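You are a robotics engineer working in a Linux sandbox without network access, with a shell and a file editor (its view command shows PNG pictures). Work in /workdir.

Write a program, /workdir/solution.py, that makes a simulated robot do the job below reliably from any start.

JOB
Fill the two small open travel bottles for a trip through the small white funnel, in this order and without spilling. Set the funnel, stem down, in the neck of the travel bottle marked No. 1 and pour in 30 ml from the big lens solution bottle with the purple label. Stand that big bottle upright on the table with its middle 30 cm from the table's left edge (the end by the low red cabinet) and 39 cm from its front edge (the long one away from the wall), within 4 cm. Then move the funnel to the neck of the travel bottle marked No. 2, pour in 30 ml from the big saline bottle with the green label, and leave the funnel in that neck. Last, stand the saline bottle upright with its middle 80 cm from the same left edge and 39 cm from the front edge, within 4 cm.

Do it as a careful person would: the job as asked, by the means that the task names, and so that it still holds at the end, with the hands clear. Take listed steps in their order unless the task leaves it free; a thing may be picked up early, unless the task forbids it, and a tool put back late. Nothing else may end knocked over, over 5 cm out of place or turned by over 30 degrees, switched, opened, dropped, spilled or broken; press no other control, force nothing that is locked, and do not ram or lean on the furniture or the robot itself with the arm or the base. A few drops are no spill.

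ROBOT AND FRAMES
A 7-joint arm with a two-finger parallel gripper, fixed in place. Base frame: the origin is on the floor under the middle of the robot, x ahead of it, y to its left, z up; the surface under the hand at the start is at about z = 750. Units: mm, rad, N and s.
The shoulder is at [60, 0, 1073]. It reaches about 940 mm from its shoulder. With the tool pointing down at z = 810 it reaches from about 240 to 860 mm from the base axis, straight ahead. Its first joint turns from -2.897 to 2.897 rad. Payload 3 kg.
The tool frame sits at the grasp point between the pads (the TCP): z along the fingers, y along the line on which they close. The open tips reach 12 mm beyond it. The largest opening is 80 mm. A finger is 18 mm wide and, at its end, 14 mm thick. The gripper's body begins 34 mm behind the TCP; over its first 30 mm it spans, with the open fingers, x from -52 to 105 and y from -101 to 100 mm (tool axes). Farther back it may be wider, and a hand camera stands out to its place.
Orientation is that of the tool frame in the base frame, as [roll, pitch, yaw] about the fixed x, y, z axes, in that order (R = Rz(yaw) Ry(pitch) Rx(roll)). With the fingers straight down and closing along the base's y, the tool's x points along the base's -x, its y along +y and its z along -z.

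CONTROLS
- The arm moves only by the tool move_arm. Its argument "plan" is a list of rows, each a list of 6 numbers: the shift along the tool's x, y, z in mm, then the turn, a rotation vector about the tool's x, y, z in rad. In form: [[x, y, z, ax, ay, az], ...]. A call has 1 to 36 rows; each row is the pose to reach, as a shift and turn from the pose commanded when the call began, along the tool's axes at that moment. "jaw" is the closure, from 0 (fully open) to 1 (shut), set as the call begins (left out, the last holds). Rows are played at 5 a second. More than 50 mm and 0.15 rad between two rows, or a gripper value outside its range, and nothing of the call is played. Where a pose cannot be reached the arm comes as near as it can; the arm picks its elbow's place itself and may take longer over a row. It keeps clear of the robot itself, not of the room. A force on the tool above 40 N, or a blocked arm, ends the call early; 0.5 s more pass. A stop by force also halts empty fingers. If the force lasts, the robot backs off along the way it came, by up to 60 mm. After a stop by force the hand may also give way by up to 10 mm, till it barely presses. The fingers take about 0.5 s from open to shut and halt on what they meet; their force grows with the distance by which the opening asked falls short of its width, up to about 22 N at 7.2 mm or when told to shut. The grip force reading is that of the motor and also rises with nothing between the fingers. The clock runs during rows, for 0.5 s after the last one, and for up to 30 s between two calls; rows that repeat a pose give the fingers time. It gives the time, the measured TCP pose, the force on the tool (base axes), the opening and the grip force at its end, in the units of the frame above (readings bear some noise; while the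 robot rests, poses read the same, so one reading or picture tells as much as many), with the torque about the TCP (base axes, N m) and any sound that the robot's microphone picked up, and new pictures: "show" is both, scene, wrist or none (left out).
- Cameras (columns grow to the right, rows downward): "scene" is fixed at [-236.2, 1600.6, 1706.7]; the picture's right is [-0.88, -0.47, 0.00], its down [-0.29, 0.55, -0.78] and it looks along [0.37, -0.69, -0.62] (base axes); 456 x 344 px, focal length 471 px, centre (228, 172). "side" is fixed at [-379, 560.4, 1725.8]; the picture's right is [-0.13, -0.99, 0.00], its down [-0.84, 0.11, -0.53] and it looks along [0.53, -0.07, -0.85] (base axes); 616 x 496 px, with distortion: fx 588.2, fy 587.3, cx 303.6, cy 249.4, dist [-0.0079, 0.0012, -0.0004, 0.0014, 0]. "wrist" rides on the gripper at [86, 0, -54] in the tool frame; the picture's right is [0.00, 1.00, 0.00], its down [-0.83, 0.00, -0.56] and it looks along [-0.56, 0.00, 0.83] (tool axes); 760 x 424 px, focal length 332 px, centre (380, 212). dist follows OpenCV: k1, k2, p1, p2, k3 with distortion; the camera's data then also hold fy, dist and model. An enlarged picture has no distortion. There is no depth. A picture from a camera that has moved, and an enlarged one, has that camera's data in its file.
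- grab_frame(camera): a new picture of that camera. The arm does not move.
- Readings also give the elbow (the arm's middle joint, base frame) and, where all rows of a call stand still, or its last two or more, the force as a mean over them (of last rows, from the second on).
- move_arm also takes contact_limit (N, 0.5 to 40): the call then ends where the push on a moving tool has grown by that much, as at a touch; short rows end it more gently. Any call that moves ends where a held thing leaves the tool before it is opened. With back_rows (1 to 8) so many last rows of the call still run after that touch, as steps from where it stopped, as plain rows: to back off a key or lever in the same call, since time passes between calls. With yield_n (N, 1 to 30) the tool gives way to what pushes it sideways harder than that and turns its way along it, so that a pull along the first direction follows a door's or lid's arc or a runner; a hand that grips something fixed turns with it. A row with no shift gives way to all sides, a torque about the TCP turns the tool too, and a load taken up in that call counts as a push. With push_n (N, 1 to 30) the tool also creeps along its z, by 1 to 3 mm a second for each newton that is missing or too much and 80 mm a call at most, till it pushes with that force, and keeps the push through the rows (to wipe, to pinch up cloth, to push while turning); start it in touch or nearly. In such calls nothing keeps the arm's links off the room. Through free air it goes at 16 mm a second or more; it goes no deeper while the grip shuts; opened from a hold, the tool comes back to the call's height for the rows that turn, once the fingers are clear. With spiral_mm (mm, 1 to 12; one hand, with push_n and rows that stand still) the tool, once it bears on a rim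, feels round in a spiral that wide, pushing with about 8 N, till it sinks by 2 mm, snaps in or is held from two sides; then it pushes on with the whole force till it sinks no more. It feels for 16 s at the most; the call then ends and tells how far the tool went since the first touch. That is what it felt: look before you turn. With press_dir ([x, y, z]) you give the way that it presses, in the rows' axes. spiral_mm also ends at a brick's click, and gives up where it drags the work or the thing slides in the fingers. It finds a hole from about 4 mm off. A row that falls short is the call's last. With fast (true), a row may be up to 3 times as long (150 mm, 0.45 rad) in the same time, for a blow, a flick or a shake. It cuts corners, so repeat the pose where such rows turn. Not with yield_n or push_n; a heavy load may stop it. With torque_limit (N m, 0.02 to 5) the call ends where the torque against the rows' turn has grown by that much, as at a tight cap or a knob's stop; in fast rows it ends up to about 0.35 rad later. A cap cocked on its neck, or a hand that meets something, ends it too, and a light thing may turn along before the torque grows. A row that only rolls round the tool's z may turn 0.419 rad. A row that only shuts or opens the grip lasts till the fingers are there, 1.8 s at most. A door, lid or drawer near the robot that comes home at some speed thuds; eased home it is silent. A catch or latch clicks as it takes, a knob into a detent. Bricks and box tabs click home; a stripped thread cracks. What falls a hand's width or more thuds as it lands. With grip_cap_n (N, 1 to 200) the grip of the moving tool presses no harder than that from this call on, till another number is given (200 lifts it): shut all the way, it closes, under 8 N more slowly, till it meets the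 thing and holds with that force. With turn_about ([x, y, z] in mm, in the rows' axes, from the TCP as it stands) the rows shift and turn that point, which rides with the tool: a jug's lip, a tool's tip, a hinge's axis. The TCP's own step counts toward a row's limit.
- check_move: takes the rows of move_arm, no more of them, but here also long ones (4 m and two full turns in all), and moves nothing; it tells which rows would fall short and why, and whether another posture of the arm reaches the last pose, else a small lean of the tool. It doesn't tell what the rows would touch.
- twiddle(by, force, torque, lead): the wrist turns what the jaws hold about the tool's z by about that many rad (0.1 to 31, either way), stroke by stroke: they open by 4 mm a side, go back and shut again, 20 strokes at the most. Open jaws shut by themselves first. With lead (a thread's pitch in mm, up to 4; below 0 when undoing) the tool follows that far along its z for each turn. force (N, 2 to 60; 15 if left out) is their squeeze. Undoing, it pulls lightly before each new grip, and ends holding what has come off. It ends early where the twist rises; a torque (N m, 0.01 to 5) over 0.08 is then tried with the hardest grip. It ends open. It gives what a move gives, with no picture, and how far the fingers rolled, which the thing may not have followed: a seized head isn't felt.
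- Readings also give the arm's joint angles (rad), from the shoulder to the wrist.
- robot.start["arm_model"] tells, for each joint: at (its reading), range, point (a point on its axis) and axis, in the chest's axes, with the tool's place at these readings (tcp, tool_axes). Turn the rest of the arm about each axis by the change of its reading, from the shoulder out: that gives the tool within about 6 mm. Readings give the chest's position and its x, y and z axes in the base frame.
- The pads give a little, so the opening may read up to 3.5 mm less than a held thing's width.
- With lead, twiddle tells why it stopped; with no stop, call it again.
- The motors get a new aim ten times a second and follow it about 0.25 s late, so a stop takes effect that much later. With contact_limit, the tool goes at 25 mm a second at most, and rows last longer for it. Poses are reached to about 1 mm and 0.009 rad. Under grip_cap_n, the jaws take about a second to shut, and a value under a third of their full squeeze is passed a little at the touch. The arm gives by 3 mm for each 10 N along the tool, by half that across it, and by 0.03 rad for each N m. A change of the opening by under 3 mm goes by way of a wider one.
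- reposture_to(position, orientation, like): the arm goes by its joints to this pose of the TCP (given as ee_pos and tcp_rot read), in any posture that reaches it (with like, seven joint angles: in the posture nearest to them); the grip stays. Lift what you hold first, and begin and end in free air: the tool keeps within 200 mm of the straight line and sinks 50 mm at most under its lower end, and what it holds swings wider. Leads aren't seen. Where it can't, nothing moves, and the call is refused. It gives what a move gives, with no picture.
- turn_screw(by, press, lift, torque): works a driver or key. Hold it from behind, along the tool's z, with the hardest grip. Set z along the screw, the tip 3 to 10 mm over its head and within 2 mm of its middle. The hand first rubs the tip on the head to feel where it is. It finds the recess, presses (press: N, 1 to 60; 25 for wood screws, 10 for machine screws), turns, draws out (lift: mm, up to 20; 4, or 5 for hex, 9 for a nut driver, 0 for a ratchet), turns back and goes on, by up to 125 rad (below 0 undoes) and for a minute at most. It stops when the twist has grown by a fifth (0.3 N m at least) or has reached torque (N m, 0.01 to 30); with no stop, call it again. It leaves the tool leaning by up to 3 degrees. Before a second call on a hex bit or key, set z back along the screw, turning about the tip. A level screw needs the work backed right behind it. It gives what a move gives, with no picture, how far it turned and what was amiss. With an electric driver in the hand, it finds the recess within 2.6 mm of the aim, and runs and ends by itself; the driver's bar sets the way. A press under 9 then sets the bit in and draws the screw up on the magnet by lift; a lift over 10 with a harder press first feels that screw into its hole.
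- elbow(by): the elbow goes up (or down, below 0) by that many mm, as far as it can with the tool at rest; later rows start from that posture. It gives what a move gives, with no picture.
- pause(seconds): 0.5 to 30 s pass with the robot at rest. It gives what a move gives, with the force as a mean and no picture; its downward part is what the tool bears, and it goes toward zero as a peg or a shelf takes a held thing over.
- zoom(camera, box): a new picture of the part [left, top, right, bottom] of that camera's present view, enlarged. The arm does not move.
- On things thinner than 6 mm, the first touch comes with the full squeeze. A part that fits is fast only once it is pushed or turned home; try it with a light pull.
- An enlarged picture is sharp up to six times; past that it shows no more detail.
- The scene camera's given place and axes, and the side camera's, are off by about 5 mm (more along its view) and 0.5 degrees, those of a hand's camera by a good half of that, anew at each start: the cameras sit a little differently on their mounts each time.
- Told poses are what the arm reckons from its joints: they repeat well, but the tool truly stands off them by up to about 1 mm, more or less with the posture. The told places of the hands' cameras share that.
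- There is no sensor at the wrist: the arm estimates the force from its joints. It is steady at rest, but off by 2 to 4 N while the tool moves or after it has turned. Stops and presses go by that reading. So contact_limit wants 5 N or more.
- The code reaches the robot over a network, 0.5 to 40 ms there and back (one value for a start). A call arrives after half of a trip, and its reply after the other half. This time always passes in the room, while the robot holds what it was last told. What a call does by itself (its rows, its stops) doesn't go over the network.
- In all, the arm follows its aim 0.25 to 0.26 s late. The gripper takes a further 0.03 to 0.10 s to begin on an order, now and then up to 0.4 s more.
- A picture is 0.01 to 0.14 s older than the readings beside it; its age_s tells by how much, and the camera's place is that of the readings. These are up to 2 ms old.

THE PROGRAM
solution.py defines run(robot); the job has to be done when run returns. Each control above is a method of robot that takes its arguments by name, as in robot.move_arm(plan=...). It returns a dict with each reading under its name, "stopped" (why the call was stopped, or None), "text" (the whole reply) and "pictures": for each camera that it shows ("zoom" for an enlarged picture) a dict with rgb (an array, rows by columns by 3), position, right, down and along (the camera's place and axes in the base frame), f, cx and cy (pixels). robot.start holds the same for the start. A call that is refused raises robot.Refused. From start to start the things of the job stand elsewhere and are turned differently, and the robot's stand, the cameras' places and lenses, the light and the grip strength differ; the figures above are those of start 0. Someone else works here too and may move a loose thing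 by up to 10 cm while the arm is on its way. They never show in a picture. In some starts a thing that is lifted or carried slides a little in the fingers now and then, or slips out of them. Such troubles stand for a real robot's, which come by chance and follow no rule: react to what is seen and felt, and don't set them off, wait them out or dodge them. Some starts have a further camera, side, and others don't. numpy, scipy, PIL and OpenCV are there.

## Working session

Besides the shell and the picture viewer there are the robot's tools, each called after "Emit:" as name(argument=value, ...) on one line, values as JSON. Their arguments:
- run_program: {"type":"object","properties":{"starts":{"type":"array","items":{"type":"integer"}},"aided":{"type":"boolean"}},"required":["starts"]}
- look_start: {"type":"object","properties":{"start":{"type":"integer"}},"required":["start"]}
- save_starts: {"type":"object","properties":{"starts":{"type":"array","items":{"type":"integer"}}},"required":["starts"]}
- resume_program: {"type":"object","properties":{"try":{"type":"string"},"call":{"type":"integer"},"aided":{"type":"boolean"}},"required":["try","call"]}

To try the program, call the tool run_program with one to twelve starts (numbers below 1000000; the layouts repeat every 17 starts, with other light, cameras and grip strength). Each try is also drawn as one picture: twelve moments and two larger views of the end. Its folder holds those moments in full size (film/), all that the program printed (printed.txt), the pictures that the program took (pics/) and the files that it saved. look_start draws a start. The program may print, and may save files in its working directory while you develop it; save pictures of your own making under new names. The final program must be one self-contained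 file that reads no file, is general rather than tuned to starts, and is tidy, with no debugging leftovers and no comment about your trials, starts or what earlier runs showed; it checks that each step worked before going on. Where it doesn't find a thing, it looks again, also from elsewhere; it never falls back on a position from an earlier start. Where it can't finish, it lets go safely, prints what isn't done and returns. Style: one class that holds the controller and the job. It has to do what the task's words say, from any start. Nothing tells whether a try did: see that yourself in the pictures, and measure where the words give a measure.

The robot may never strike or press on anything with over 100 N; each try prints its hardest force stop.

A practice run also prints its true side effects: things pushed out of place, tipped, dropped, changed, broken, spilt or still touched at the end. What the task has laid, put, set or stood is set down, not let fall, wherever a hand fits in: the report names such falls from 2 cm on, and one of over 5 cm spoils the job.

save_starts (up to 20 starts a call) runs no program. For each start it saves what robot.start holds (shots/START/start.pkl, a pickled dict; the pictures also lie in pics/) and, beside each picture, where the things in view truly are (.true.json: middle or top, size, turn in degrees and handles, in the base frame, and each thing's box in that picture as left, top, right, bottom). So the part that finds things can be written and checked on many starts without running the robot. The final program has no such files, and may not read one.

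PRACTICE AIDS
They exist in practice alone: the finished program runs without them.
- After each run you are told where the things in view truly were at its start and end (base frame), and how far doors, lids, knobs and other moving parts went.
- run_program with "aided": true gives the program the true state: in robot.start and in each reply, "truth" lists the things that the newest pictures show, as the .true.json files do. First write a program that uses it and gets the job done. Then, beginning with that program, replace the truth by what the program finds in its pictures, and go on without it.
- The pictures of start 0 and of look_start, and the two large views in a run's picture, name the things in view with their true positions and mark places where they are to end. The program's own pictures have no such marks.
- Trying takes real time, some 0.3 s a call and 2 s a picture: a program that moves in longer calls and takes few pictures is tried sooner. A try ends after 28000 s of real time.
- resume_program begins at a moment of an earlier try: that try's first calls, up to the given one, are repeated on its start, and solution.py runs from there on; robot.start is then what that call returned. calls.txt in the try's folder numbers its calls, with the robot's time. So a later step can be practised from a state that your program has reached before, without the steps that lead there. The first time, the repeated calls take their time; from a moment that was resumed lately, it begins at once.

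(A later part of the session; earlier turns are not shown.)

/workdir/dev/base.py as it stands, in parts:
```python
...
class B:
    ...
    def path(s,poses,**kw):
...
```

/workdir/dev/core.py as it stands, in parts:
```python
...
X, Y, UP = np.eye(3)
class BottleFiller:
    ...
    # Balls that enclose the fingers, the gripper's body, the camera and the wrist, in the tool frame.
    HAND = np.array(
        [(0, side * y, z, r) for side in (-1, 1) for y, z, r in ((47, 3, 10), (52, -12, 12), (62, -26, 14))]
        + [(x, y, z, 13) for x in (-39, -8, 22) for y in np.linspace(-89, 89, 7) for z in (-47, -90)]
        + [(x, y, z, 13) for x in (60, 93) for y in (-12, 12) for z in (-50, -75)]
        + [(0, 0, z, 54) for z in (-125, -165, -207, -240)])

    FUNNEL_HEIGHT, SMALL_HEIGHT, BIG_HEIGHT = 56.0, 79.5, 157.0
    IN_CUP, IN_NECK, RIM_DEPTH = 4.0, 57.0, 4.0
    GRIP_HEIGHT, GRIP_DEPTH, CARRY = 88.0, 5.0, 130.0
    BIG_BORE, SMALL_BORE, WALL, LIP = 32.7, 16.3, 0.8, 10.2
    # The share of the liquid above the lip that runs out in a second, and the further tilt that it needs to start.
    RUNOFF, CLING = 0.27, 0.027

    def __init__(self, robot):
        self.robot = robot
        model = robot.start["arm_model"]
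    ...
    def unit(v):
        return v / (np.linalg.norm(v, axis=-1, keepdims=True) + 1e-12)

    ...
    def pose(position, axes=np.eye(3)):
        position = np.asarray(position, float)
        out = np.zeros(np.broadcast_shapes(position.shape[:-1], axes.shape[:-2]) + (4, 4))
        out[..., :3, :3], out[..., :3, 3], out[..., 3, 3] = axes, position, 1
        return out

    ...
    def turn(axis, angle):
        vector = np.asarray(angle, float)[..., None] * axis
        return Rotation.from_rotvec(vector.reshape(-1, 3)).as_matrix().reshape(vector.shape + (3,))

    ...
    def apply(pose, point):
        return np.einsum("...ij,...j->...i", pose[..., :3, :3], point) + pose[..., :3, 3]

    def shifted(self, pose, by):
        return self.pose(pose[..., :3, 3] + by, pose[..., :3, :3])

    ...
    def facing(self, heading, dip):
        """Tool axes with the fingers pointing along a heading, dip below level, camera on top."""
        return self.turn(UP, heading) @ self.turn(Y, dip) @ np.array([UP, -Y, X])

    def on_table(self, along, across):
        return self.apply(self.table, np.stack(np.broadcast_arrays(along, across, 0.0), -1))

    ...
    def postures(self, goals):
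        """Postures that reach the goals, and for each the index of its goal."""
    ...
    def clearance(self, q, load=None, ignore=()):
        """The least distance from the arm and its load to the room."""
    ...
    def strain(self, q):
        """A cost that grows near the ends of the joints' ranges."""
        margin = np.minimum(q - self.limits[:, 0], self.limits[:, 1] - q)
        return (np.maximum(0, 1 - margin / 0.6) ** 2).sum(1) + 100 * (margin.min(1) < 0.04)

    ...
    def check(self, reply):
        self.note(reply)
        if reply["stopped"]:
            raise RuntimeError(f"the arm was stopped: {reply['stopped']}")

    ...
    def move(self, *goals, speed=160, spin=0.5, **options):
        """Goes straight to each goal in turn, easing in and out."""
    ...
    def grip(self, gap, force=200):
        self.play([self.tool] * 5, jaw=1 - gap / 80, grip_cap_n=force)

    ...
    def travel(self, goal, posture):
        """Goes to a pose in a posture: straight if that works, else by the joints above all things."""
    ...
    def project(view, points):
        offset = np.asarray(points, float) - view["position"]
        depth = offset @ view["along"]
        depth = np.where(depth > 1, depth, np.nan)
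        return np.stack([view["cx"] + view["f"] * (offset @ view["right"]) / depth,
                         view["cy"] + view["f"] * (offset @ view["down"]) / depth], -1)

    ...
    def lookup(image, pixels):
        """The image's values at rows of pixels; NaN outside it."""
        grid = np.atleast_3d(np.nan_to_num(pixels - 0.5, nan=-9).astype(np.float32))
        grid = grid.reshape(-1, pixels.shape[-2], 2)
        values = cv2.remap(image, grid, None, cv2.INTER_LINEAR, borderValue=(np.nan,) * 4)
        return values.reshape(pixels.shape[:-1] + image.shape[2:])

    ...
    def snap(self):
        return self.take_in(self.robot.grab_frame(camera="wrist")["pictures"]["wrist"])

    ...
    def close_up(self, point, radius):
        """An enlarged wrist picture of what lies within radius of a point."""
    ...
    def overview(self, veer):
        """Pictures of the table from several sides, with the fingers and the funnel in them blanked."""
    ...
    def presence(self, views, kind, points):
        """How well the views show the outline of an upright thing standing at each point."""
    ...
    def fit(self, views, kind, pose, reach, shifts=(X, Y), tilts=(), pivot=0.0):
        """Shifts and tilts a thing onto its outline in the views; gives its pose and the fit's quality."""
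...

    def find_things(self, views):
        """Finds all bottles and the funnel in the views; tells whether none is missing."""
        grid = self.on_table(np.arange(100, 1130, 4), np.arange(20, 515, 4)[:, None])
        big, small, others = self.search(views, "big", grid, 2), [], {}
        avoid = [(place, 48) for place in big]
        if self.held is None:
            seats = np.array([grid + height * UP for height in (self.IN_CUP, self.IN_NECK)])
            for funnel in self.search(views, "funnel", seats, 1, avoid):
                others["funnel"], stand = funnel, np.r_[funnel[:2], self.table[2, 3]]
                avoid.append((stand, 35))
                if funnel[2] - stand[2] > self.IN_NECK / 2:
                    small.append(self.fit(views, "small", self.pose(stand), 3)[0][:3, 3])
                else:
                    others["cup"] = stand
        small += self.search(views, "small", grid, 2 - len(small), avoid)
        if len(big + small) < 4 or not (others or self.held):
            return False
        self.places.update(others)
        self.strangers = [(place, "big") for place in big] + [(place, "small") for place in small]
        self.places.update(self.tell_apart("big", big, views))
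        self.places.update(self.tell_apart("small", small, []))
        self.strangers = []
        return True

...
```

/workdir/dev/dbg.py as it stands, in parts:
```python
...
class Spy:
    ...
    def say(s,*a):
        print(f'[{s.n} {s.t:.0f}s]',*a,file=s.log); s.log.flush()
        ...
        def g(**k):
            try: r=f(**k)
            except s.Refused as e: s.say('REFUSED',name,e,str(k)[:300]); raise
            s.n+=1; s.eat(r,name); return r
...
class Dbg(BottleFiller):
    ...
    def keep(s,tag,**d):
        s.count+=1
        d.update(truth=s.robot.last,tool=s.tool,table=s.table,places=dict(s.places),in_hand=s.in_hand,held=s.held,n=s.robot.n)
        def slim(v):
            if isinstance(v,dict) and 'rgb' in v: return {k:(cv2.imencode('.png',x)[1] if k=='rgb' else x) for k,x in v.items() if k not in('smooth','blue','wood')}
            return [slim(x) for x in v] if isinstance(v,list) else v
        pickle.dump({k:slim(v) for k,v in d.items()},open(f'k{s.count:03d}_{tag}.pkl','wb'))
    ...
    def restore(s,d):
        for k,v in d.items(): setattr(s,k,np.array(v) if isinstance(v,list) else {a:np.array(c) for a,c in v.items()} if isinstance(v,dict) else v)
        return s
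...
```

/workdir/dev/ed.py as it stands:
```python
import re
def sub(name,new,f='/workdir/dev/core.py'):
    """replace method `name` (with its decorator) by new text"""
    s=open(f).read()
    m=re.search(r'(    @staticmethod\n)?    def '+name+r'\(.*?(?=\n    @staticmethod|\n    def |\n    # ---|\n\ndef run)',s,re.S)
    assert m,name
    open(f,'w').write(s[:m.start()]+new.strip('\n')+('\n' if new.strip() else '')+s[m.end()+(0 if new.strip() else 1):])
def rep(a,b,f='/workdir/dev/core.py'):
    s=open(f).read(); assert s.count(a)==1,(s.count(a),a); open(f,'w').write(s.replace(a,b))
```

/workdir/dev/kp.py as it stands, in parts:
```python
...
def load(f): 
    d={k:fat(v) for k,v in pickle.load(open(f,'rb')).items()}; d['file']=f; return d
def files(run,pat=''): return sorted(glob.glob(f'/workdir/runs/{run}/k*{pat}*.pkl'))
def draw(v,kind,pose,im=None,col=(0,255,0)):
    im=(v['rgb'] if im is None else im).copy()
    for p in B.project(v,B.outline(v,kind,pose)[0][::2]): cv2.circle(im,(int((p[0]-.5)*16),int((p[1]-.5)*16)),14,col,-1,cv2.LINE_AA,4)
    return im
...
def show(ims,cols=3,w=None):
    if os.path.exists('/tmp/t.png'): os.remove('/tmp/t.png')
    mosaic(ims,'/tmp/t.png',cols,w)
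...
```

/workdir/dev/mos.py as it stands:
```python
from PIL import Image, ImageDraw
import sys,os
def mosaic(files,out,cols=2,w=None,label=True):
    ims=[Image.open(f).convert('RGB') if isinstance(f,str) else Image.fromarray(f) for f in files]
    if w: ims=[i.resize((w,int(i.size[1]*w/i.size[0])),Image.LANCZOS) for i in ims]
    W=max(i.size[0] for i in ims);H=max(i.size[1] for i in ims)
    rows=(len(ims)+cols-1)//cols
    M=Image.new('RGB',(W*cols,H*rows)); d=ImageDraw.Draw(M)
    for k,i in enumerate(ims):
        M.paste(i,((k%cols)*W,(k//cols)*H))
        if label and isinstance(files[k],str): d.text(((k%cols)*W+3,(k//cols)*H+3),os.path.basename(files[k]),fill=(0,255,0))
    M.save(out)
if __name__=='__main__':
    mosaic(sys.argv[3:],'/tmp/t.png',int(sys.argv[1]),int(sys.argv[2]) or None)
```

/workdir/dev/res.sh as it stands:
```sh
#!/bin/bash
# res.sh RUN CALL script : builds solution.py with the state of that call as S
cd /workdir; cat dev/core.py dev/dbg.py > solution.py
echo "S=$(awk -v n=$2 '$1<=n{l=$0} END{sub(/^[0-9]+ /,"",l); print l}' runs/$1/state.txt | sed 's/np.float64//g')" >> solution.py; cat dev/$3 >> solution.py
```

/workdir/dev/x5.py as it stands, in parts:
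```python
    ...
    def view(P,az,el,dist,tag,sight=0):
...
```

```bash
cd /workdir; for s in 52 53 54 55 56 57; do echo == $s; grep -E "grip 0|STOP|truth small funnel|FAKE p|FOUND" runs/025_start$s/log.txt | cut -c1-150 | head -9; done; ls runs/025_start54 | grep -v "^k" ; ls runs/025_start54/film; cat runs/025_start54/calls.txt | sed -n 53,56p
```

```text
== 52
[28 52s] FOUND True {'funnl': [553.0, 145.0, 4.0], 'cupp': [553.0, 145.0, 0.0], 'lense': [286.0, 301.0, 0.0], 'salie': [862.0, 269.0, 0.0], 'trav1': [
[47 88s] FOUND True {'funnl': [553.0, 145.0, 4.0], 'cupp': [553.0, 145.0, 0.0], 'lense': [286.0, 301.0, 0.0], 'salie': [862.0, 269.0, 0.0], 'trav1': [
[53 99s] grip 0 49.7 5.3 at [183.7 467.8 805.8] [0.8, 0.9, 9.2]
[54 101s] grip 0 47.8 26.0 at [183.7 467.8 805.8] [0.8, 1.0, 9.3]
[56 104s] FAKE ptravel bottle No. 1 ['travel bottle No. 1'] [15.  48.7  0. ]
[79 151s] FOUND True {'cupp': [553.0, 145.0, 0.0], 'lense': [286.0, 301.0, 0.0], 'salie': [862.0, 269.0, 0.0], 'trav1': [519.0, 318.0, 0.0], 'trav2': 
[101 176s] grip 0 49.7 5.6 at [282.5 612.2 865.9] [1.3, 1.7, 9.6]
[105 181s]   truth small funnel [281. 612. 833.] yaw -79.0 tilt 1
[125 218s] FOUND True {'cupp': [553.0, 145.0, 0.0], 'lense': [286.0, 301.0, 0.0], 'salie': [862.0, 269.0, 0.0], 'trav1': [519.0, 318.0, 0.0], 'trav2':
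== 53
[20 36s] FOUND True {'funnl': [552.0, 144.0, 4.0], 'cupp': [552.0, 144.0, 0.0], 'lense': [398.0, 291.0, 0.0], 'salie': [849.0, 233.0, 0.0], 'trav1': [
[39 71s] FOUND True {'funnl': [552.0, 144.0, 4.0], 'cupp': [552.0, 144.0, 0.0], 'lense': [398.0, 291.0, 0.0], 'salie': [850.0, 233.0, 0.0], 'trav1': [
[45 83s] grip 0 48.6 5.6 at [219.2 430.6 805.8] [-2.0, -0.8, 4.4]
[46 84s] grip 0 45.9 33.9 at [219.2 430.6 805.8] [-2.3, -1.1, 4.2]
[48 87s] FAKE ptravel bottle No. 1 ['travel bottle No. 1'] [  8.4 -40.6   0. ]
[72 136s] FOUND True {'cupp': [552.0, 144.0, 0.0], 'lense': [398.0, 291.0, 0.0], 'salie': [849.0, 233.0, 0.0], 'trav1': [576.0, 276.0, 0.0], 'trav2': 
[98 166s] grip 0 48.6 4.4 at [327.6 507.3 864.7] [-1.6, -1.2, 4.2]
[102 171s]   truth small funnel [328. 508. 836.] yaw -105.0 tilt 0
[123 208s] FOUND True {'cupp': [552.0, 144.0, 0.0], 'lense': [398.0, 291.0, 0.0], 'salie': [849.0, 233.0, 0.0], 'trav1': [576.0, 276.0, 0.0], 'trav2':
== 54
[20 36s] FOUND True {'funnl': [549.0, 145.0, 4.0], 'cupp': [549.0, 145.0, 0.0], 'lense': [329.0, 229.0, 0.0], 'salie': [794.0, 199.0, 0.0], 'trav1': [
[37 69s] FOUND True {'funnl': [549.0, 145.0, 4.0], 'cupp': [549.0, 145.0, 0.0], 'lense': [330.0, 229.0, 0.0], 'salie': [794.0, 199.0, 0.0], 'trav1': [
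[43 81s] grip 0 49.5 6.8 at [184.3 465.9 805.4] [1.0, 3.8, 2.0]
[44 82s] grip 0 47.3 36.8 at [184.3 465.9 805.4] [0.7, 3.8, 1.9]
[46 85s] FAKE ptravel bottle No. 1 ['travel bottle No. 1'] [ 75.3 -15.9   0. ]
[55 102s] STOP reposture_to the held thing left the tool; the commanded pose is now the measured one [0.8, 0.3, -0.1] 0.0
[59 108s]   truth small funnel [312. 518. 765.] yaw 158.0 tilt 70
[70 128s] FOUND False {'cupp': [549.0, 145.0, 0.0], 'lense': [330.0, 229.0, 0.0], 'salie': [794.0, 199.0, 0.0], 'trav1': [500.0, 304.0, 0.0], 'trav2':
[83 154s] FOUND False {'cupp': [549.0, 145.0, 0.0], 'lense': [330.0, 229.0, 0.0], 'salie': [794.0, 199.0, 0.0], 'trav1': [500.0, 304.0, 0.0], 'trav2':
== 55
[18 36s] FOUND True {'funnl': [549.0, 144.0, 4.0], 'cupp': [549.0, 144.0, 0.0], 'lense': [261.0, 268.0, 0.0], 'salie': [690.0, 210.0, 0.0], 'trav1': [
[35 67s] FOUND True {'funnl': [549.0, 144.0, 4.0], 'cupp': [549.0, 144.0, 0.0], 'lense': [261.0, 267.0, 0.0], 'salie': [691.0, 209.0, 0.0], 'trav1': [
[41 79s] grip 0 48.6 5.4 at [409.1 201.2 804.8] [-1.5, -0.5, 0.6]
[42 80s] grip 0 47.2 18.0 at [409.1 201.2 804.8] [-1.6, -0.7, 0.4]
[44 83s] FAKE ptravel bottle No. 1 ['travel bottle No. 1'] [-10.9  99.3   0. ]
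[68 130s] FOUND True {'cupp': [549.0, 144.0, 0.0], 'lense': [261.0, 268.0, 0.0], 'salie': [690.0, 210.0, 0.0], 'trav1': [526.0, 284.0, 0.0], 'trav2': 
[92 158s] grip 0 48.6 5.1 at [549.2 224.8 864.6] [-1.2, 0.3, 1.9]
[96 163s]   truth small funnel [550. 224. 833.] yaw -120.0 tilt 0
[114 199s] FOUND True {'cupp': [549.0, 144.0, 0.0], 'lense': [261.0, 268.0, 0.0], 'salie': [690.0, 209.0, 0.0], 'trav1': [526.0, 284.0, 0.0], 'trav2':
== 56
[34 64s] FOUND True {'funnl': [551.0, 145.0, 4.0], 'cupp': [551.0, 145.0, 0.0], 'lense': [309.0, 299.0, 0.0], 'salie': [802.0, 277.0, 0.0], 'trav1': [
[50 94s] FOUND True {'funnl': [551.0, 145.0, 4.0], 'cupp': [551.0, 145.0, 0.0], 'lense': [309.0, 299.0, 0.0], 'salie': [802.0, 277.0, 0.0], 'trav1': [
[57 108s] grip 0 49.5 6.7 at [409.8 100.4 805.9] [1.9, 3.4, 0.5]
[58 109s] grip 0 47.3 36.6 at [409.8 100.4 805.9] [1.8, 3.0, 0.0]
[60 112s] FAKE ptravel bottle No. 1 ['travel bottle No. 1'] [-54.6  77.6   0. ]
[69 125s] STOP reposture_to the held thing left the tool; the commanded pose is now the measured one [1.0, 1.3, -1.0] 0.0
[74 134s]   truth small funnel [495. 127. 765.] yaw -51.0 tilt 70
[82 149s] FOUND False {'cupp': [551.0, 145.0, 0.0], 'lense': [309.0, 299.0, 0.0], 'salie': [802.0, 277.0, 0.0], 'trav1': [487.0, 243.0, 0.0], 'trav2':
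[95 174s] FOUND False {'cupp': [551.0, 145.0, 0.0], 'lense': [309.0, 299.0, 0.0], 'salie': [802.0, 277.0, 0.0], 'trav1': [487.0, 243.0, 0.0], 'trav2':
== 57
[32 57s] FOUND True {'funnl': [552.0, 145.0, 4.0], 'cupp': [552.0, 145.0, 0.0], 'lense': [375.0, 262.0, 0.0], 'salie': [978.0, 240.0, 0.0], 'trav1': [
[52 93s] FOUND True {'funnl': [552.0, 145.0, 4.0], 'cupp': [552.0, 145.0, 0.0], 'lense': [375.0, 262.0, 0.0], 'salie': [978.0, 240.0, 0.0], 'trav1': [
[58 105s] grip 0 49.8 6.1 at [219.6 430.9 805.5] [4.2, 3.6, 0.6]
[59 106s] grip 0 47.7 27.5 at [219.6 430.9 805.5] [4.1, 3.3, 0.5]
[61 109s] FAKE ptravel bottle No. 1 ['travel bottle No. 1'] [38.3 90.4  0. ]
[68 122s] STOP move_arm stopped in row 12: the held thing left the tool; the commanded pose is now the measured one [3.9, 3.9, 0.1] 0.0
[73 132s]   truth small funnel [404. 547. 765.] yaw -99.0 tilt 70
[84 151s] FOUND False {'cupp': [552.0, 145.0, 0.0], 'lense': [375.0, 262.0, 0.0], 'salie': [978.0, 240.0, 0.0], 'trav1': [576.0, 366.0, 0.0], 'trav2':
[97 177s] FOUND False {'cupp': [552.0, 145.0, 0.0], 'lense': [375.0, 262.0, 0.0], 'salie': [978.0, 240.0, 0.0], 'trav1': [576.0, 366.0, 0.0], 'trav2':
calls.txt
film
film.png
log.txt
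pics
printed.txt
solution.py
state.txt
00_0s.png
01_32s.png
02_74s.png
03_102s.png
04_134s.png
05_201s.png
06_254s.png
07_361s.png
08_451s.png
09_561s.png
10_783s.png
11_851s.png
53 96.5 s move_arm
54 97.6 s move_arm
55 102.4 s reposture_to
56 104.0 s pause
```

View /workdir/runs/025_start57/film.png

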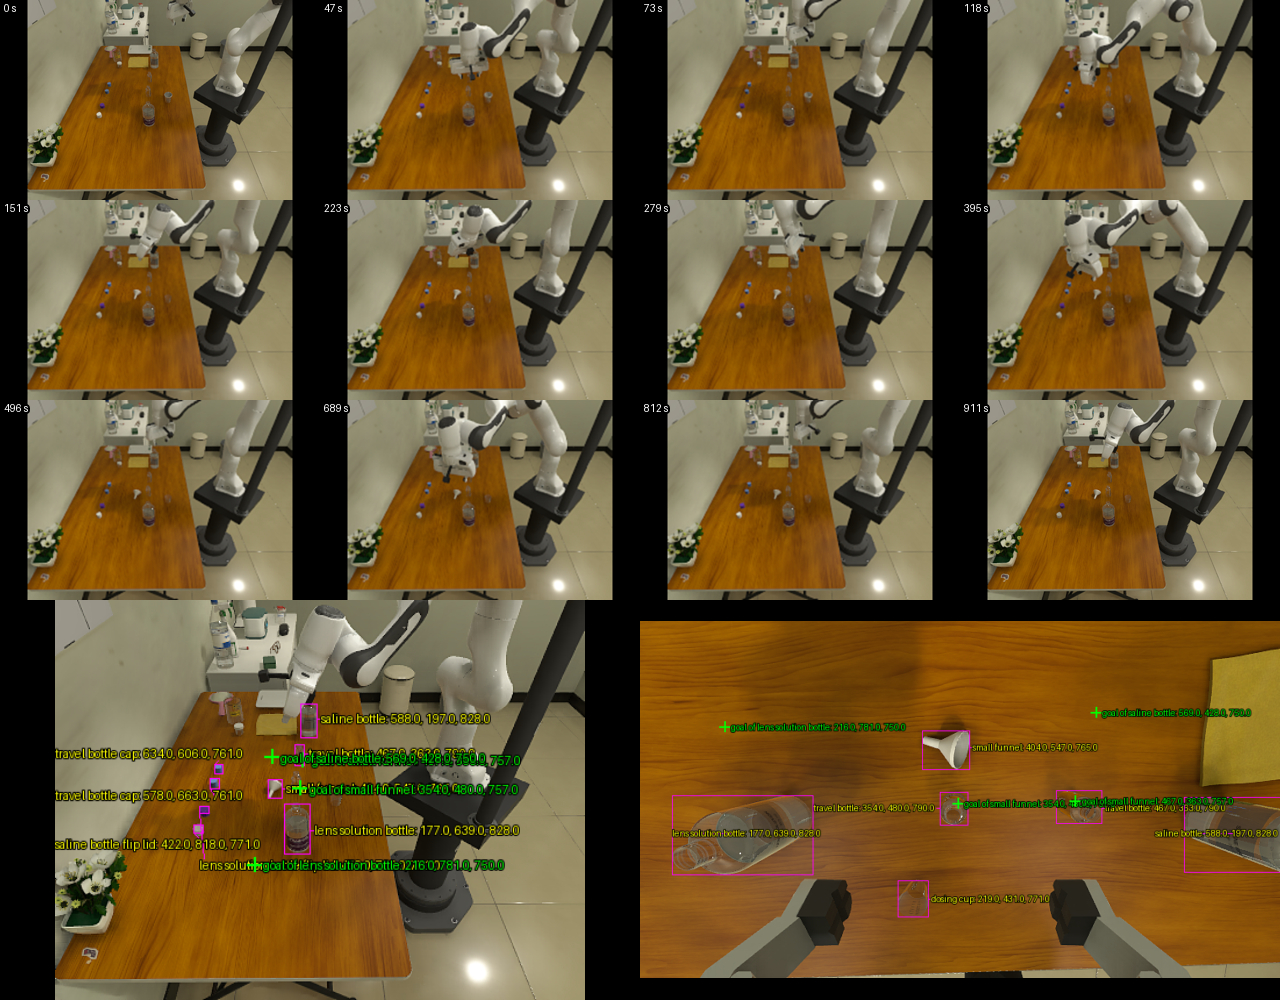

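```bash
cd /workdir
dev/py <<'E'
from kp import *
import time
ims=[]
for run in ('025_start54','025_start56','025_start57','024_start48'):
    F=files(run,'over'); f=F[2] if run<'025' or len(F)<3 else F[2]
    f=[x for x in F if 'funnel' not in pickle.load(open(x,'rb'))['places'] and pickle.load(open(x,'rb'))['places']][0] if run>'025' else F[-1]
    d=load(f); B.table=d['table']; V=d['views']; print(f[-30:],len(V),d['held'])
    grid=B.on_table(np.arange(100,1130,4),np.arange(20,560,4)[:,None])
    w=np.array([B.lookup(v['blue'],B.project(v,grid+20*UP)) for v in V])
    m=np.nan_to_num(np.nanmin(np.where(np.isfinite(w).sum(0)>=2,w,0),0))
    ims.append(cv2.resize(np.repeat(np.clip(m*200,0,255).astype(np.uint8)[::-1,:,None],3,2),None,fx=3,fy=3))
    seats=np.array([grid+h*UP for h in (4,57)]); sc=B.presence(V,'funnel',seats); p=seats.reshape(-1,3)[sc.argmax()]
    print(' upright score %.2f'%sc.max(),'fit %.2f'%B.fit(V,'funnel',B.pose(p),5)[1])
    ims.append(V[2]['rgb'])
show(ims,2,770)
E
```

```text
runs/025_start54/k013_over.pkl 6 None
 upright score 0.24 fit 0.21
runs/025_start56/k018_over.pkl 5 None
 upright score 0.23 fit 0.25
runs/025_start57/k017_over.pkl 6 None
 upright score 0.23 fit 0.23Traceback (most recent call last):
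  File "/tmp/s_Ynnc.py", line 5, in <module>
    F=files(run,'over'); f=F[2] if run<'025' or len(F)<3 else F[2]
                           ~^^^
IndexError: list index out of range
```

```bash
cd /workdir; dev/py <<'E'
from kp import *
import warnings; warnings.simplefilter('ignore')
ims=[]
for f in ('025_start54/k013_over.pkl','025_start56/k018_over.pkl','025_start57/k017_over.pkl'):
    d=load('/workdir/runs/'+f); B.table=d['table']; V=d['views']
    grid=B.on_table(np.arange(0,1340,4),np.arange(0,760,4)[:,None])
    w=np.array([B.lookup(v['blue'],B.project(v,grid+20*UP)) for v in V])
    m=np.nan_to_num(np.nanmin(np.where(np.isfinite(w).sum(0)>=2,w,0),0))
    ims.append(cv2.resize(np.repeat(np.clip(m*200,0,255).astype(np.uint8)[::-1,:,None],3,2),(760,424)))
    ims.append(V[2]['rgb'])
show(ims,2,760)
for run in ('024_start48','024_start49','024_start37','025_start52'):
  for f in files(run,'over')[1:]:
    d=load(f); B.table=d['table']; V=d['views']; grid=B.on_table(np.arange(100,1130,4),np.arange(20,515,4)[:,None])
    seats=np.array([grid+h*UP for h in (4,57)]); sc=B.presence(V,'funnel',seats); p=seats.reshape(-1,3)[sc.argmax()]
    print(run,d['held'],' upright score %.2f'%sc.max(),'fit %.2f'%B.fit(V,'funnel',B.pose(p),5)[1])
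E
```

```text
024_start48 None  upright score 0.70 fit 0.90
024_start49 None  upright score 0.74 fit 0.84
024_start37 None  upright score 0.74 fit 0.80
025_start52 None  upright score 0.67 fit 0.76
025_start52 funnel  upright score 0.18 fit 0.19
025_start52 None  upright score 0.76 fit 0.83
025_start52 None  upright score 0.74 fit 0.81
025_start52 funnel  upright score 0.19 fit 0.22
025_start52 None  upright score 0.70 fit 0.74
025_start52 None  upright score 0.68 fit 0.72
```

View /tmp/t.png

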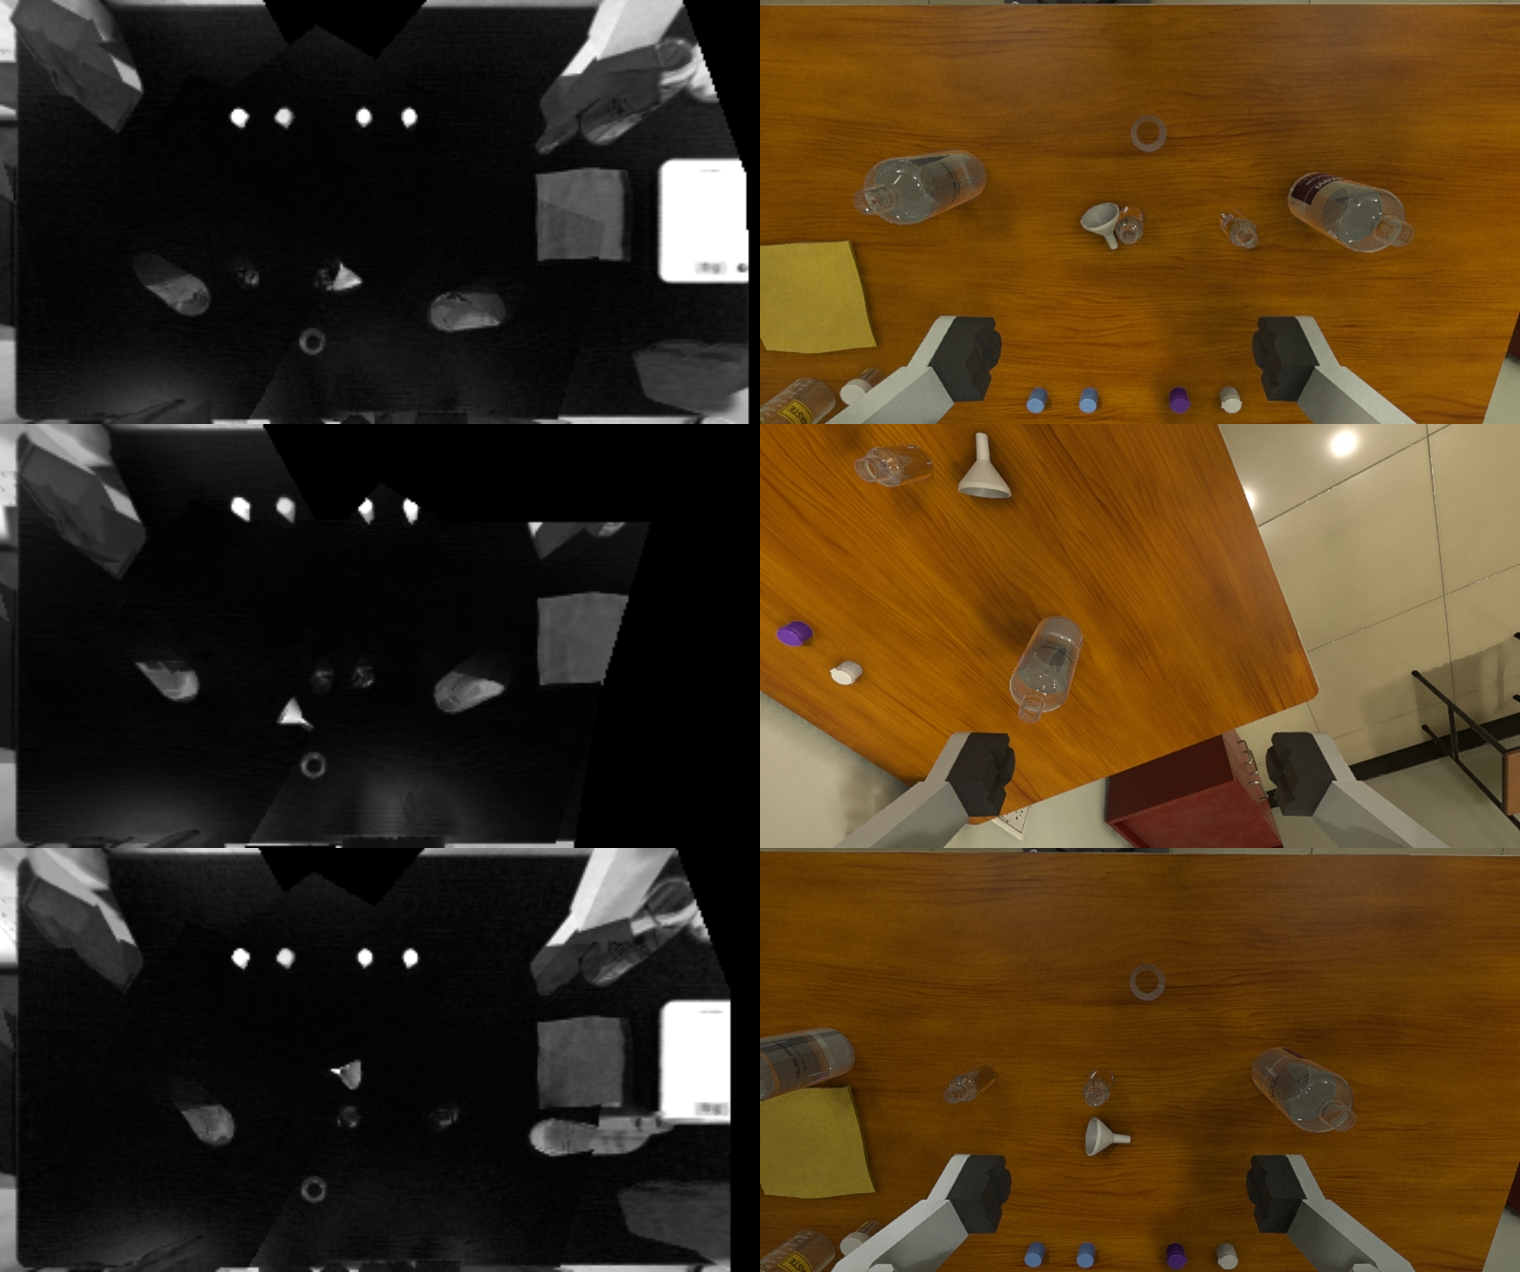

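```bash
cd /workdir; cat > dev/t_fall.py <<'E'
from kp import *
rng=np.random.default_rng(1)
def lying(place,heading):
    axes=B.turn(UP,heading)@B.turn(Y,1.21); return B.pose(place+19.6*UP-42*axes[:,2],axes)
flips=[np.diag([1.,-1,-1]),np.diag([-1.,1,-1])]
def rim(F): return [F@B.pose(52*UP,B.turn(Y,-s)@f) @B.pose(-4*UP) for s in np.radians((28,40,55,70)) for f in flips]
def stem(F):
    return [B.pose(B.apply(F,10*UP),(F[:3,:3]@B.turn(Y,-s)@f))@B.pose(-6*UP) for s in np.radians((70,85,105)) for f in flips]
def wall(F):
    out=[]
    for phi in (0,.35,-.35):
        n=B.turn(UP,phi)@-X; p=B.apply(F,47*UP+22*n); y=F[:3,:3]@(np.cos(.63)*n-np.sin(.63)*UP)
        for s in (1,-1):
            x=B.unit(np.cross(UP,s*y)); z=np.cross(x,s*y)
            if z[2]>0: x,z=-x,-z
            out.append(B.pose(p,np.c_[x,s*y,z])@B.pose(-6*UP))
    return out
def gap(T,opening):
    H=B.HAND.copy(); H[:6,1]-=np.sign(H[:6,1])*(80-opening)/2
    best=1e9
    for back in (0,25,50):
        c=B.apply(T@B.pose(-back*UP),H[:,:3]); r=H[:,3]; g=[(c[:,2]-r-B.table[2,3])[6:].min()-5]
        for name,place in B.places.items():
            for R,h in B.BULK[B.KINDS[name]]:
                g.append((np.hypot(np.maximum(np.hypot(*(c-place)[:,:2].T)-R,0),np.maximum(c[:,2]-place[2]-h,0))-r).min())
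        best=min(best,min(g))
    return best
def ok(Ts,opening):
    Ts=[T for T in Ts if gap(T,opening)>3]
    if not Ts: return False
    q,i=B.postures(np.array(Ts)); return bool(len(q)) and B.strain(q).min()<3
if __name__=='__main__':
  res=[]
  for run in sorted(glob.glob('/workdir/runs/024_*')):
    d=pickle.load(open(files(os.path.basename(run),'fit_funnel')[-1],'rb')); d=[x for x in (pickle.load(open(f,'rb')) for f in files(os.path.basename(run),'fit_funnel')[:6]) if len(x['places'])>=5][0]
    B.table=d['table']; B.places={k:v for k,v in d['places'].items() if k!='funnel'}; P=B.places
    n=0
    while n<14:
        a,b=((P['cup'],P['travel bottle No. 1']),(P['travel bottle No. 1'],P['travel bottle No. 2']))[n%2]
        p=a+rng.random()*(b-a)+np.r_[rng.normal(0,45,2),0]; F=lying(p,rng.uniform(0,6.28))
        if any(np.linalg.norm((B.apply(F,z*UP)-o)[:2])<r+B.BULK[B.KINDS[k]][0][0] for k,o in P.items() for z,r in((5,5),(25,6),(45,21))): continue
        n+=1; res.append((ok(rim(F),66),ok(wall(F),26),ok(stem(F),28)))
  r=np.array(res); print(r.mean(0),'rim|wall',(r[:,0]|r[:,1]).mean(),'rim|stem',(r[:,0]|r[:,2]).mean(),'wall|stem',(r[:,1]|r[:,2]).mean(),'all',r.any(1).mean())
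E
cd dev; time python t_fall.py
```

```text
[0.34 0.46 0.36] rim|wall 0.5571428571428572 rim|stem 0.5357142857142857 wall|stem 0.6785714285714286 all 0.7
real	0m3.568s
user	0m3.683s
sys	0m0.045s
```

```bash
cd /workdir; cp dev/core.py dev/core_v4.py; dev/py <<'E'
from ed import *
rep('''    def find_things(self, views):''','''    def find_fallen(self, views, grid, avoid):
        """The pose of the funnel if it lies on its side at one of the whitest points of a grid."""
        white = np.array([self.lookup(view["blue"], self.project(view, grid + 20 * UP)) for view in views])
        white = cv2.GaussianBlur(np.where(np.isfinite(white).sum(0) > 2, np.fmin.reduce(white), 0), (0, 0), 2)
        avoid, fits = list(avoid), []
        for _ in range(4):
            for place, radius in avoid:
                white[np.linalg.norm(grid - place, axis=-1) < radius] = 0
            place = grid.reshape(-1, 3)[white.argmax()]
            avoid.append((place, 50))
            for axes in self.turn(UP, np.arange(10) * np.pi / 5) @ self.turn(Y, self.LYING):
                pose = self.pose(place + 19.6 * UP - 42 * axes[:, 2], axes)
                fits.append(self.fit(views, "funnel", pose, 9, (X, Y), (UP,), 42))
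        pose, quality = max(fits, key=lambda entry: entry[1])
        return pose if quality > 0.5 else None

    def find_things(self, views):''')
rep('''    IN_CUP, IN_NECK, RIM_DEPTH = 4.0, 57.0, 4.0''','''    IN_CUP, IN_NECK, RIM_DEPTH, LYING = 4.0, 57.0, 4.0, 1.21''')
E
dev/py <<'E'
from kp import *
import time
ims=[]
for f in ('025_start54/k013_over.pkl','025_start56/k018_over.pkl','025_start57/k017_over.pkl'):
    d=load('/workdir/runs/'+f); B.table=d['table']; V=d['views']
    grid=B.on_table(np.arange(100,1130,4),np.arange(20,515,4)[:,None])
    t=time.time(); Q=[]; of=B.fit
    def fit(*a):
        r=of(*a); Q.append(r[1]); return r
    B.fit=fit
    F=B.find_fallen(V,grid,[(p,48) for n,p in d['places'].items() if B.KINDS[n]=='big']); del B.fit
    print(time.time()-t,np.array(Q).reshape(4,-1).max(1),np.array(Q[:10]),B.apply(F,28*UP),[(t['centre'],t['yaw'],t['tilt']) for t in d['truth'] if 'funnel' in t['name']])
    for v in V[1:5]:
        c=B.project(v,B.apply(F,28*UP))
        if np.isfinite(c).all():
            c=np.clip(c.astype(int),0,(760,424)); ims.append(np.pad(draw(v,'funnel',F),((60,60),(60,60),(0,0)))[c[1]:c[1]+120,c[0]:c[0]+120])
show(ims,4,300)
E
```

```text
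3.2961068153381348 [0.88 0.17 0.18 0.09] [0.33 0.24 0.24 0.33 0.26 0.22 0.88 0.88 0.27 0.29] [311.95 518.45 763.61] [([312.0, 518.0, 765.0], 158.0, 70)]
2.466378927230835 [0.92 0.23 0.07 0.15] [0.29 0.92 0.92 0.36 0.27 0.36 0.26 0.21 0.37 0.22] [495.05 126.5  764.82] [([495.0, 127.0, 765.0], -51.0, 70)]
3.2575011253356934 [0.97 0.19 0.32 0.18] [0.23 0.24 0.38 0.29 0.28 0.29 0.3  0.29 0.97 0.97] [402.69 546.43 763.74] [([404.0, 547.0, 765.0], -99.0, 70)]
```

```bash
cd /workdir; cat > dev/x_cap.py <<'E'

def run(robot):
    spy=Spy(robot); s=spy.owner=Dbg(spy); s.restore(S); s.held=None; s.grip(80)
    V=s.overview(0); grid=s.on_table(np.arange(100,1130,4),np.arange(20,515,4)[:,None])
    F=s.find_fallen(V,grid,[(p,48) for n,p in s.places.items() if s.KINDS[n]=='big'])
    h=np.arctan2(F[1,2],F[0,2])
    for tips,force in ((40,4),(37,4),(37,200),(34,4)):
        top=s.apply(F,53.5*UP)+(0,0,0); c=top.copy(); c[2]=s.table[2,3]+tips+12
        c-=(tips-23)*np.tan(np.pi/2-s.LYING)*np.array([np.cos(h),np.sin(h),0])
        G=s.pose(c,s.facing(np.array([h,h+np.pi]),np.pi/2)); H=s.shifted(G,60*UP)
        q,i=s.postures(H); k=(s.strain(q)+.1*np.abs(q-s.q).sum(1)+100*(s.clearance(q)<10)).argmin(); s.travel(H[i[k]],q[k])
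        F2,qq=s.fit([s.close_up(s.apply(F,35*UP),50)],'near funnel',F,6,(X,Y),(UP,),42)
        G=F2@np.linalg.inv(F)@G[i[k]]; F=F2; h=np.arctan2(F[1,2],F[0,2])
        s.grip(56); s.move(G,speed=40); s.keep('watch',view=s.snap())
        s.grip(0,force=4); s.grip(0,force=force); g=s.reply['finger_gap']; s.keep('watch',view=s.snap())
        try: s.move(s.shifted(G,12*UP),speed=20)
        except RuntimeError as e: spy.say('ERR',e)
        s.check(spy.pause(seconds=2.)); s.keep('watch',view=s.snap())
        print(tips,force,'gap',g,s.reply['finger_gap'],[(t['centre'],t['tilt']) for t in spy.last if 'funnel' in t['name']])
        if s.reply['finger_gap']>20: s.move(G,speed=20)
        s.grip(60); s.move(s.shifted(G,60*UP),speed=60)
        F,qq=s.fit([s.close_up(s.apply(F,35*UP),60)],'funnel',F,14,(X,Y),(UP,),42); h=np.arctan2(F[1,2],F[0,2])
E
dev/res.sh 025_start57 69 x_cap.py
```

```text
(no output)
```

Emit:
resume_program(try="025_start57", call=69, aided=true)

```text
start 57: the program crashed; ended at 207 s after 51 calls; force stops 0; side effects: funnel is still touched; picture: runs/026_start57/film.png
truly, at the start (base frame, mm): small funnel middle [219.0, 431.0, 782.0], turned -45.0 degrees; travel bottle middle [354.0, 480.0, 790.0], turned 123.0 degrees; lens solution bottle middle [177.0, 639.0, 828.0], turned -126.0 degrees; table top [378.0, 704.0, 750.0], turned -45.0 degrees; travel bottle middle [467.0, 363.0, 790.0], turned 30.0 degrees; saline bottle middle [588.0, 197.0, 828.0], turned 64.0 degrees
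truly, at the end (base frame, mm): small funnel middle [402.0, 546.0, 765.0], turned -90.0 degrees; travel bottle middle [354.0, 480.0, 790.0], turned 123.0 degrees; lens solution bottle middle [177.0, 639.0, 828.0], turned -126.0 degrees; table top [378.0, 704.0, 750.0], turned -45.0 degrees; travel bottle middle [467.0, 363.0, 790.0], turned 30.0 degrees; saline bottle middle [588.0, 197.0, 828.0], turned 64.0 degrees; travel bottle cap middle [578.0, 663.0, 761.0], turned -45.0 degrees; dosing cup middle [219.0, 431.0, 771.0], turned -45.0 degrees; travel bottle cap middle [634.0, 606.0, 761.0], turned -45.0 degrees; lens solution bottle flip lid middle [478.0, 762.0, 771.0], turned to -0.0 degrees (shut 0.0, open 150.0); lens solution bottle cap middle [479.0, 762.0, 759.0], turned -45.0 degrees; saline bottle flip lid middle [422.0, 818.0, 771.0], turned to -0.0 degrees (shut 0.0, open 150.0); saline bottle cap middle [422.0, 818.0, 759.0], turned -45.0 degrees; lens case cap middle [790.0, 401.0, 783.0], turned -45.0 degrees; microfibre cloth middle [732.0, 248.0, 753.0], its own corners [[611.0, 243.0, 753.0], [733.0, 130.0, 753.0], [848.0, 251.0, 753.0], [726.0, 364.0, 753.0]], 100% lying open
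truly, parts that move: saline bottle flip lid turns from 0 (shut) to 150 (open) degrees: -0 at the start, -0 to -0 on the way, -0 at the end; lens solution bottle flip lid turns from 0 (shut) to 150 (open) degrees: -0 at the start, -0 to -0 on the way, -0 at the end
40 4 gap 33.8 0.0 [([403.0, 547.0, 765.0], 70)]
37 4 gap 38.7 0.3 [([405.0, 548.0, 765.0], 69)]
Traceback (most recent call last):
  File "solution.py", line 1426, in run
    s.grip(0,force=4); s.grip(0,force=force); g=s.reply['finger_gap']; s.keep('watch',view=s.snap())
                       ~~~~~~^^^^^^^^^^^^^^^
  File "solution.py", line 1404, in grip
    super().grip(gap,force); s.robot.say('grip',gap,s.reply['finger_gap'],s.reply['grasp_force'],'at',s.tool[:3,3],s.reply['force'])
    ~~~~~~~~~~~~^^^^^^^^^^^
  File "solution.py", line 276, in grip
    self.play([self.tool] * 5, jaw=1 - gap / 80, grip_cap_n=force)
    ~~~~~~~~~^^^^^^^^^^^^^^^^^^^^^^^^^^^^^^^^^^^^^^^^^^^^^^^^^^^^^
  File "solution.py", line 258, in play
    (self.note if "contact_limit" in options else self.check)(reply)
    ~~~~~~~~~~~~~~~~~~~~~~~~~~~~~~~~~~~~~~~~~~~~~~~~~~~~~~~~~^^^^^^^
  File "solution.py", line 252, in check
    raise RuntimeError(f"the arm was stopped: {reply['stopped']}")
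RuntimeError: the arm was stopped: stopped in row 4: the held thing left the tool; the commanded pose is now the measured one
```

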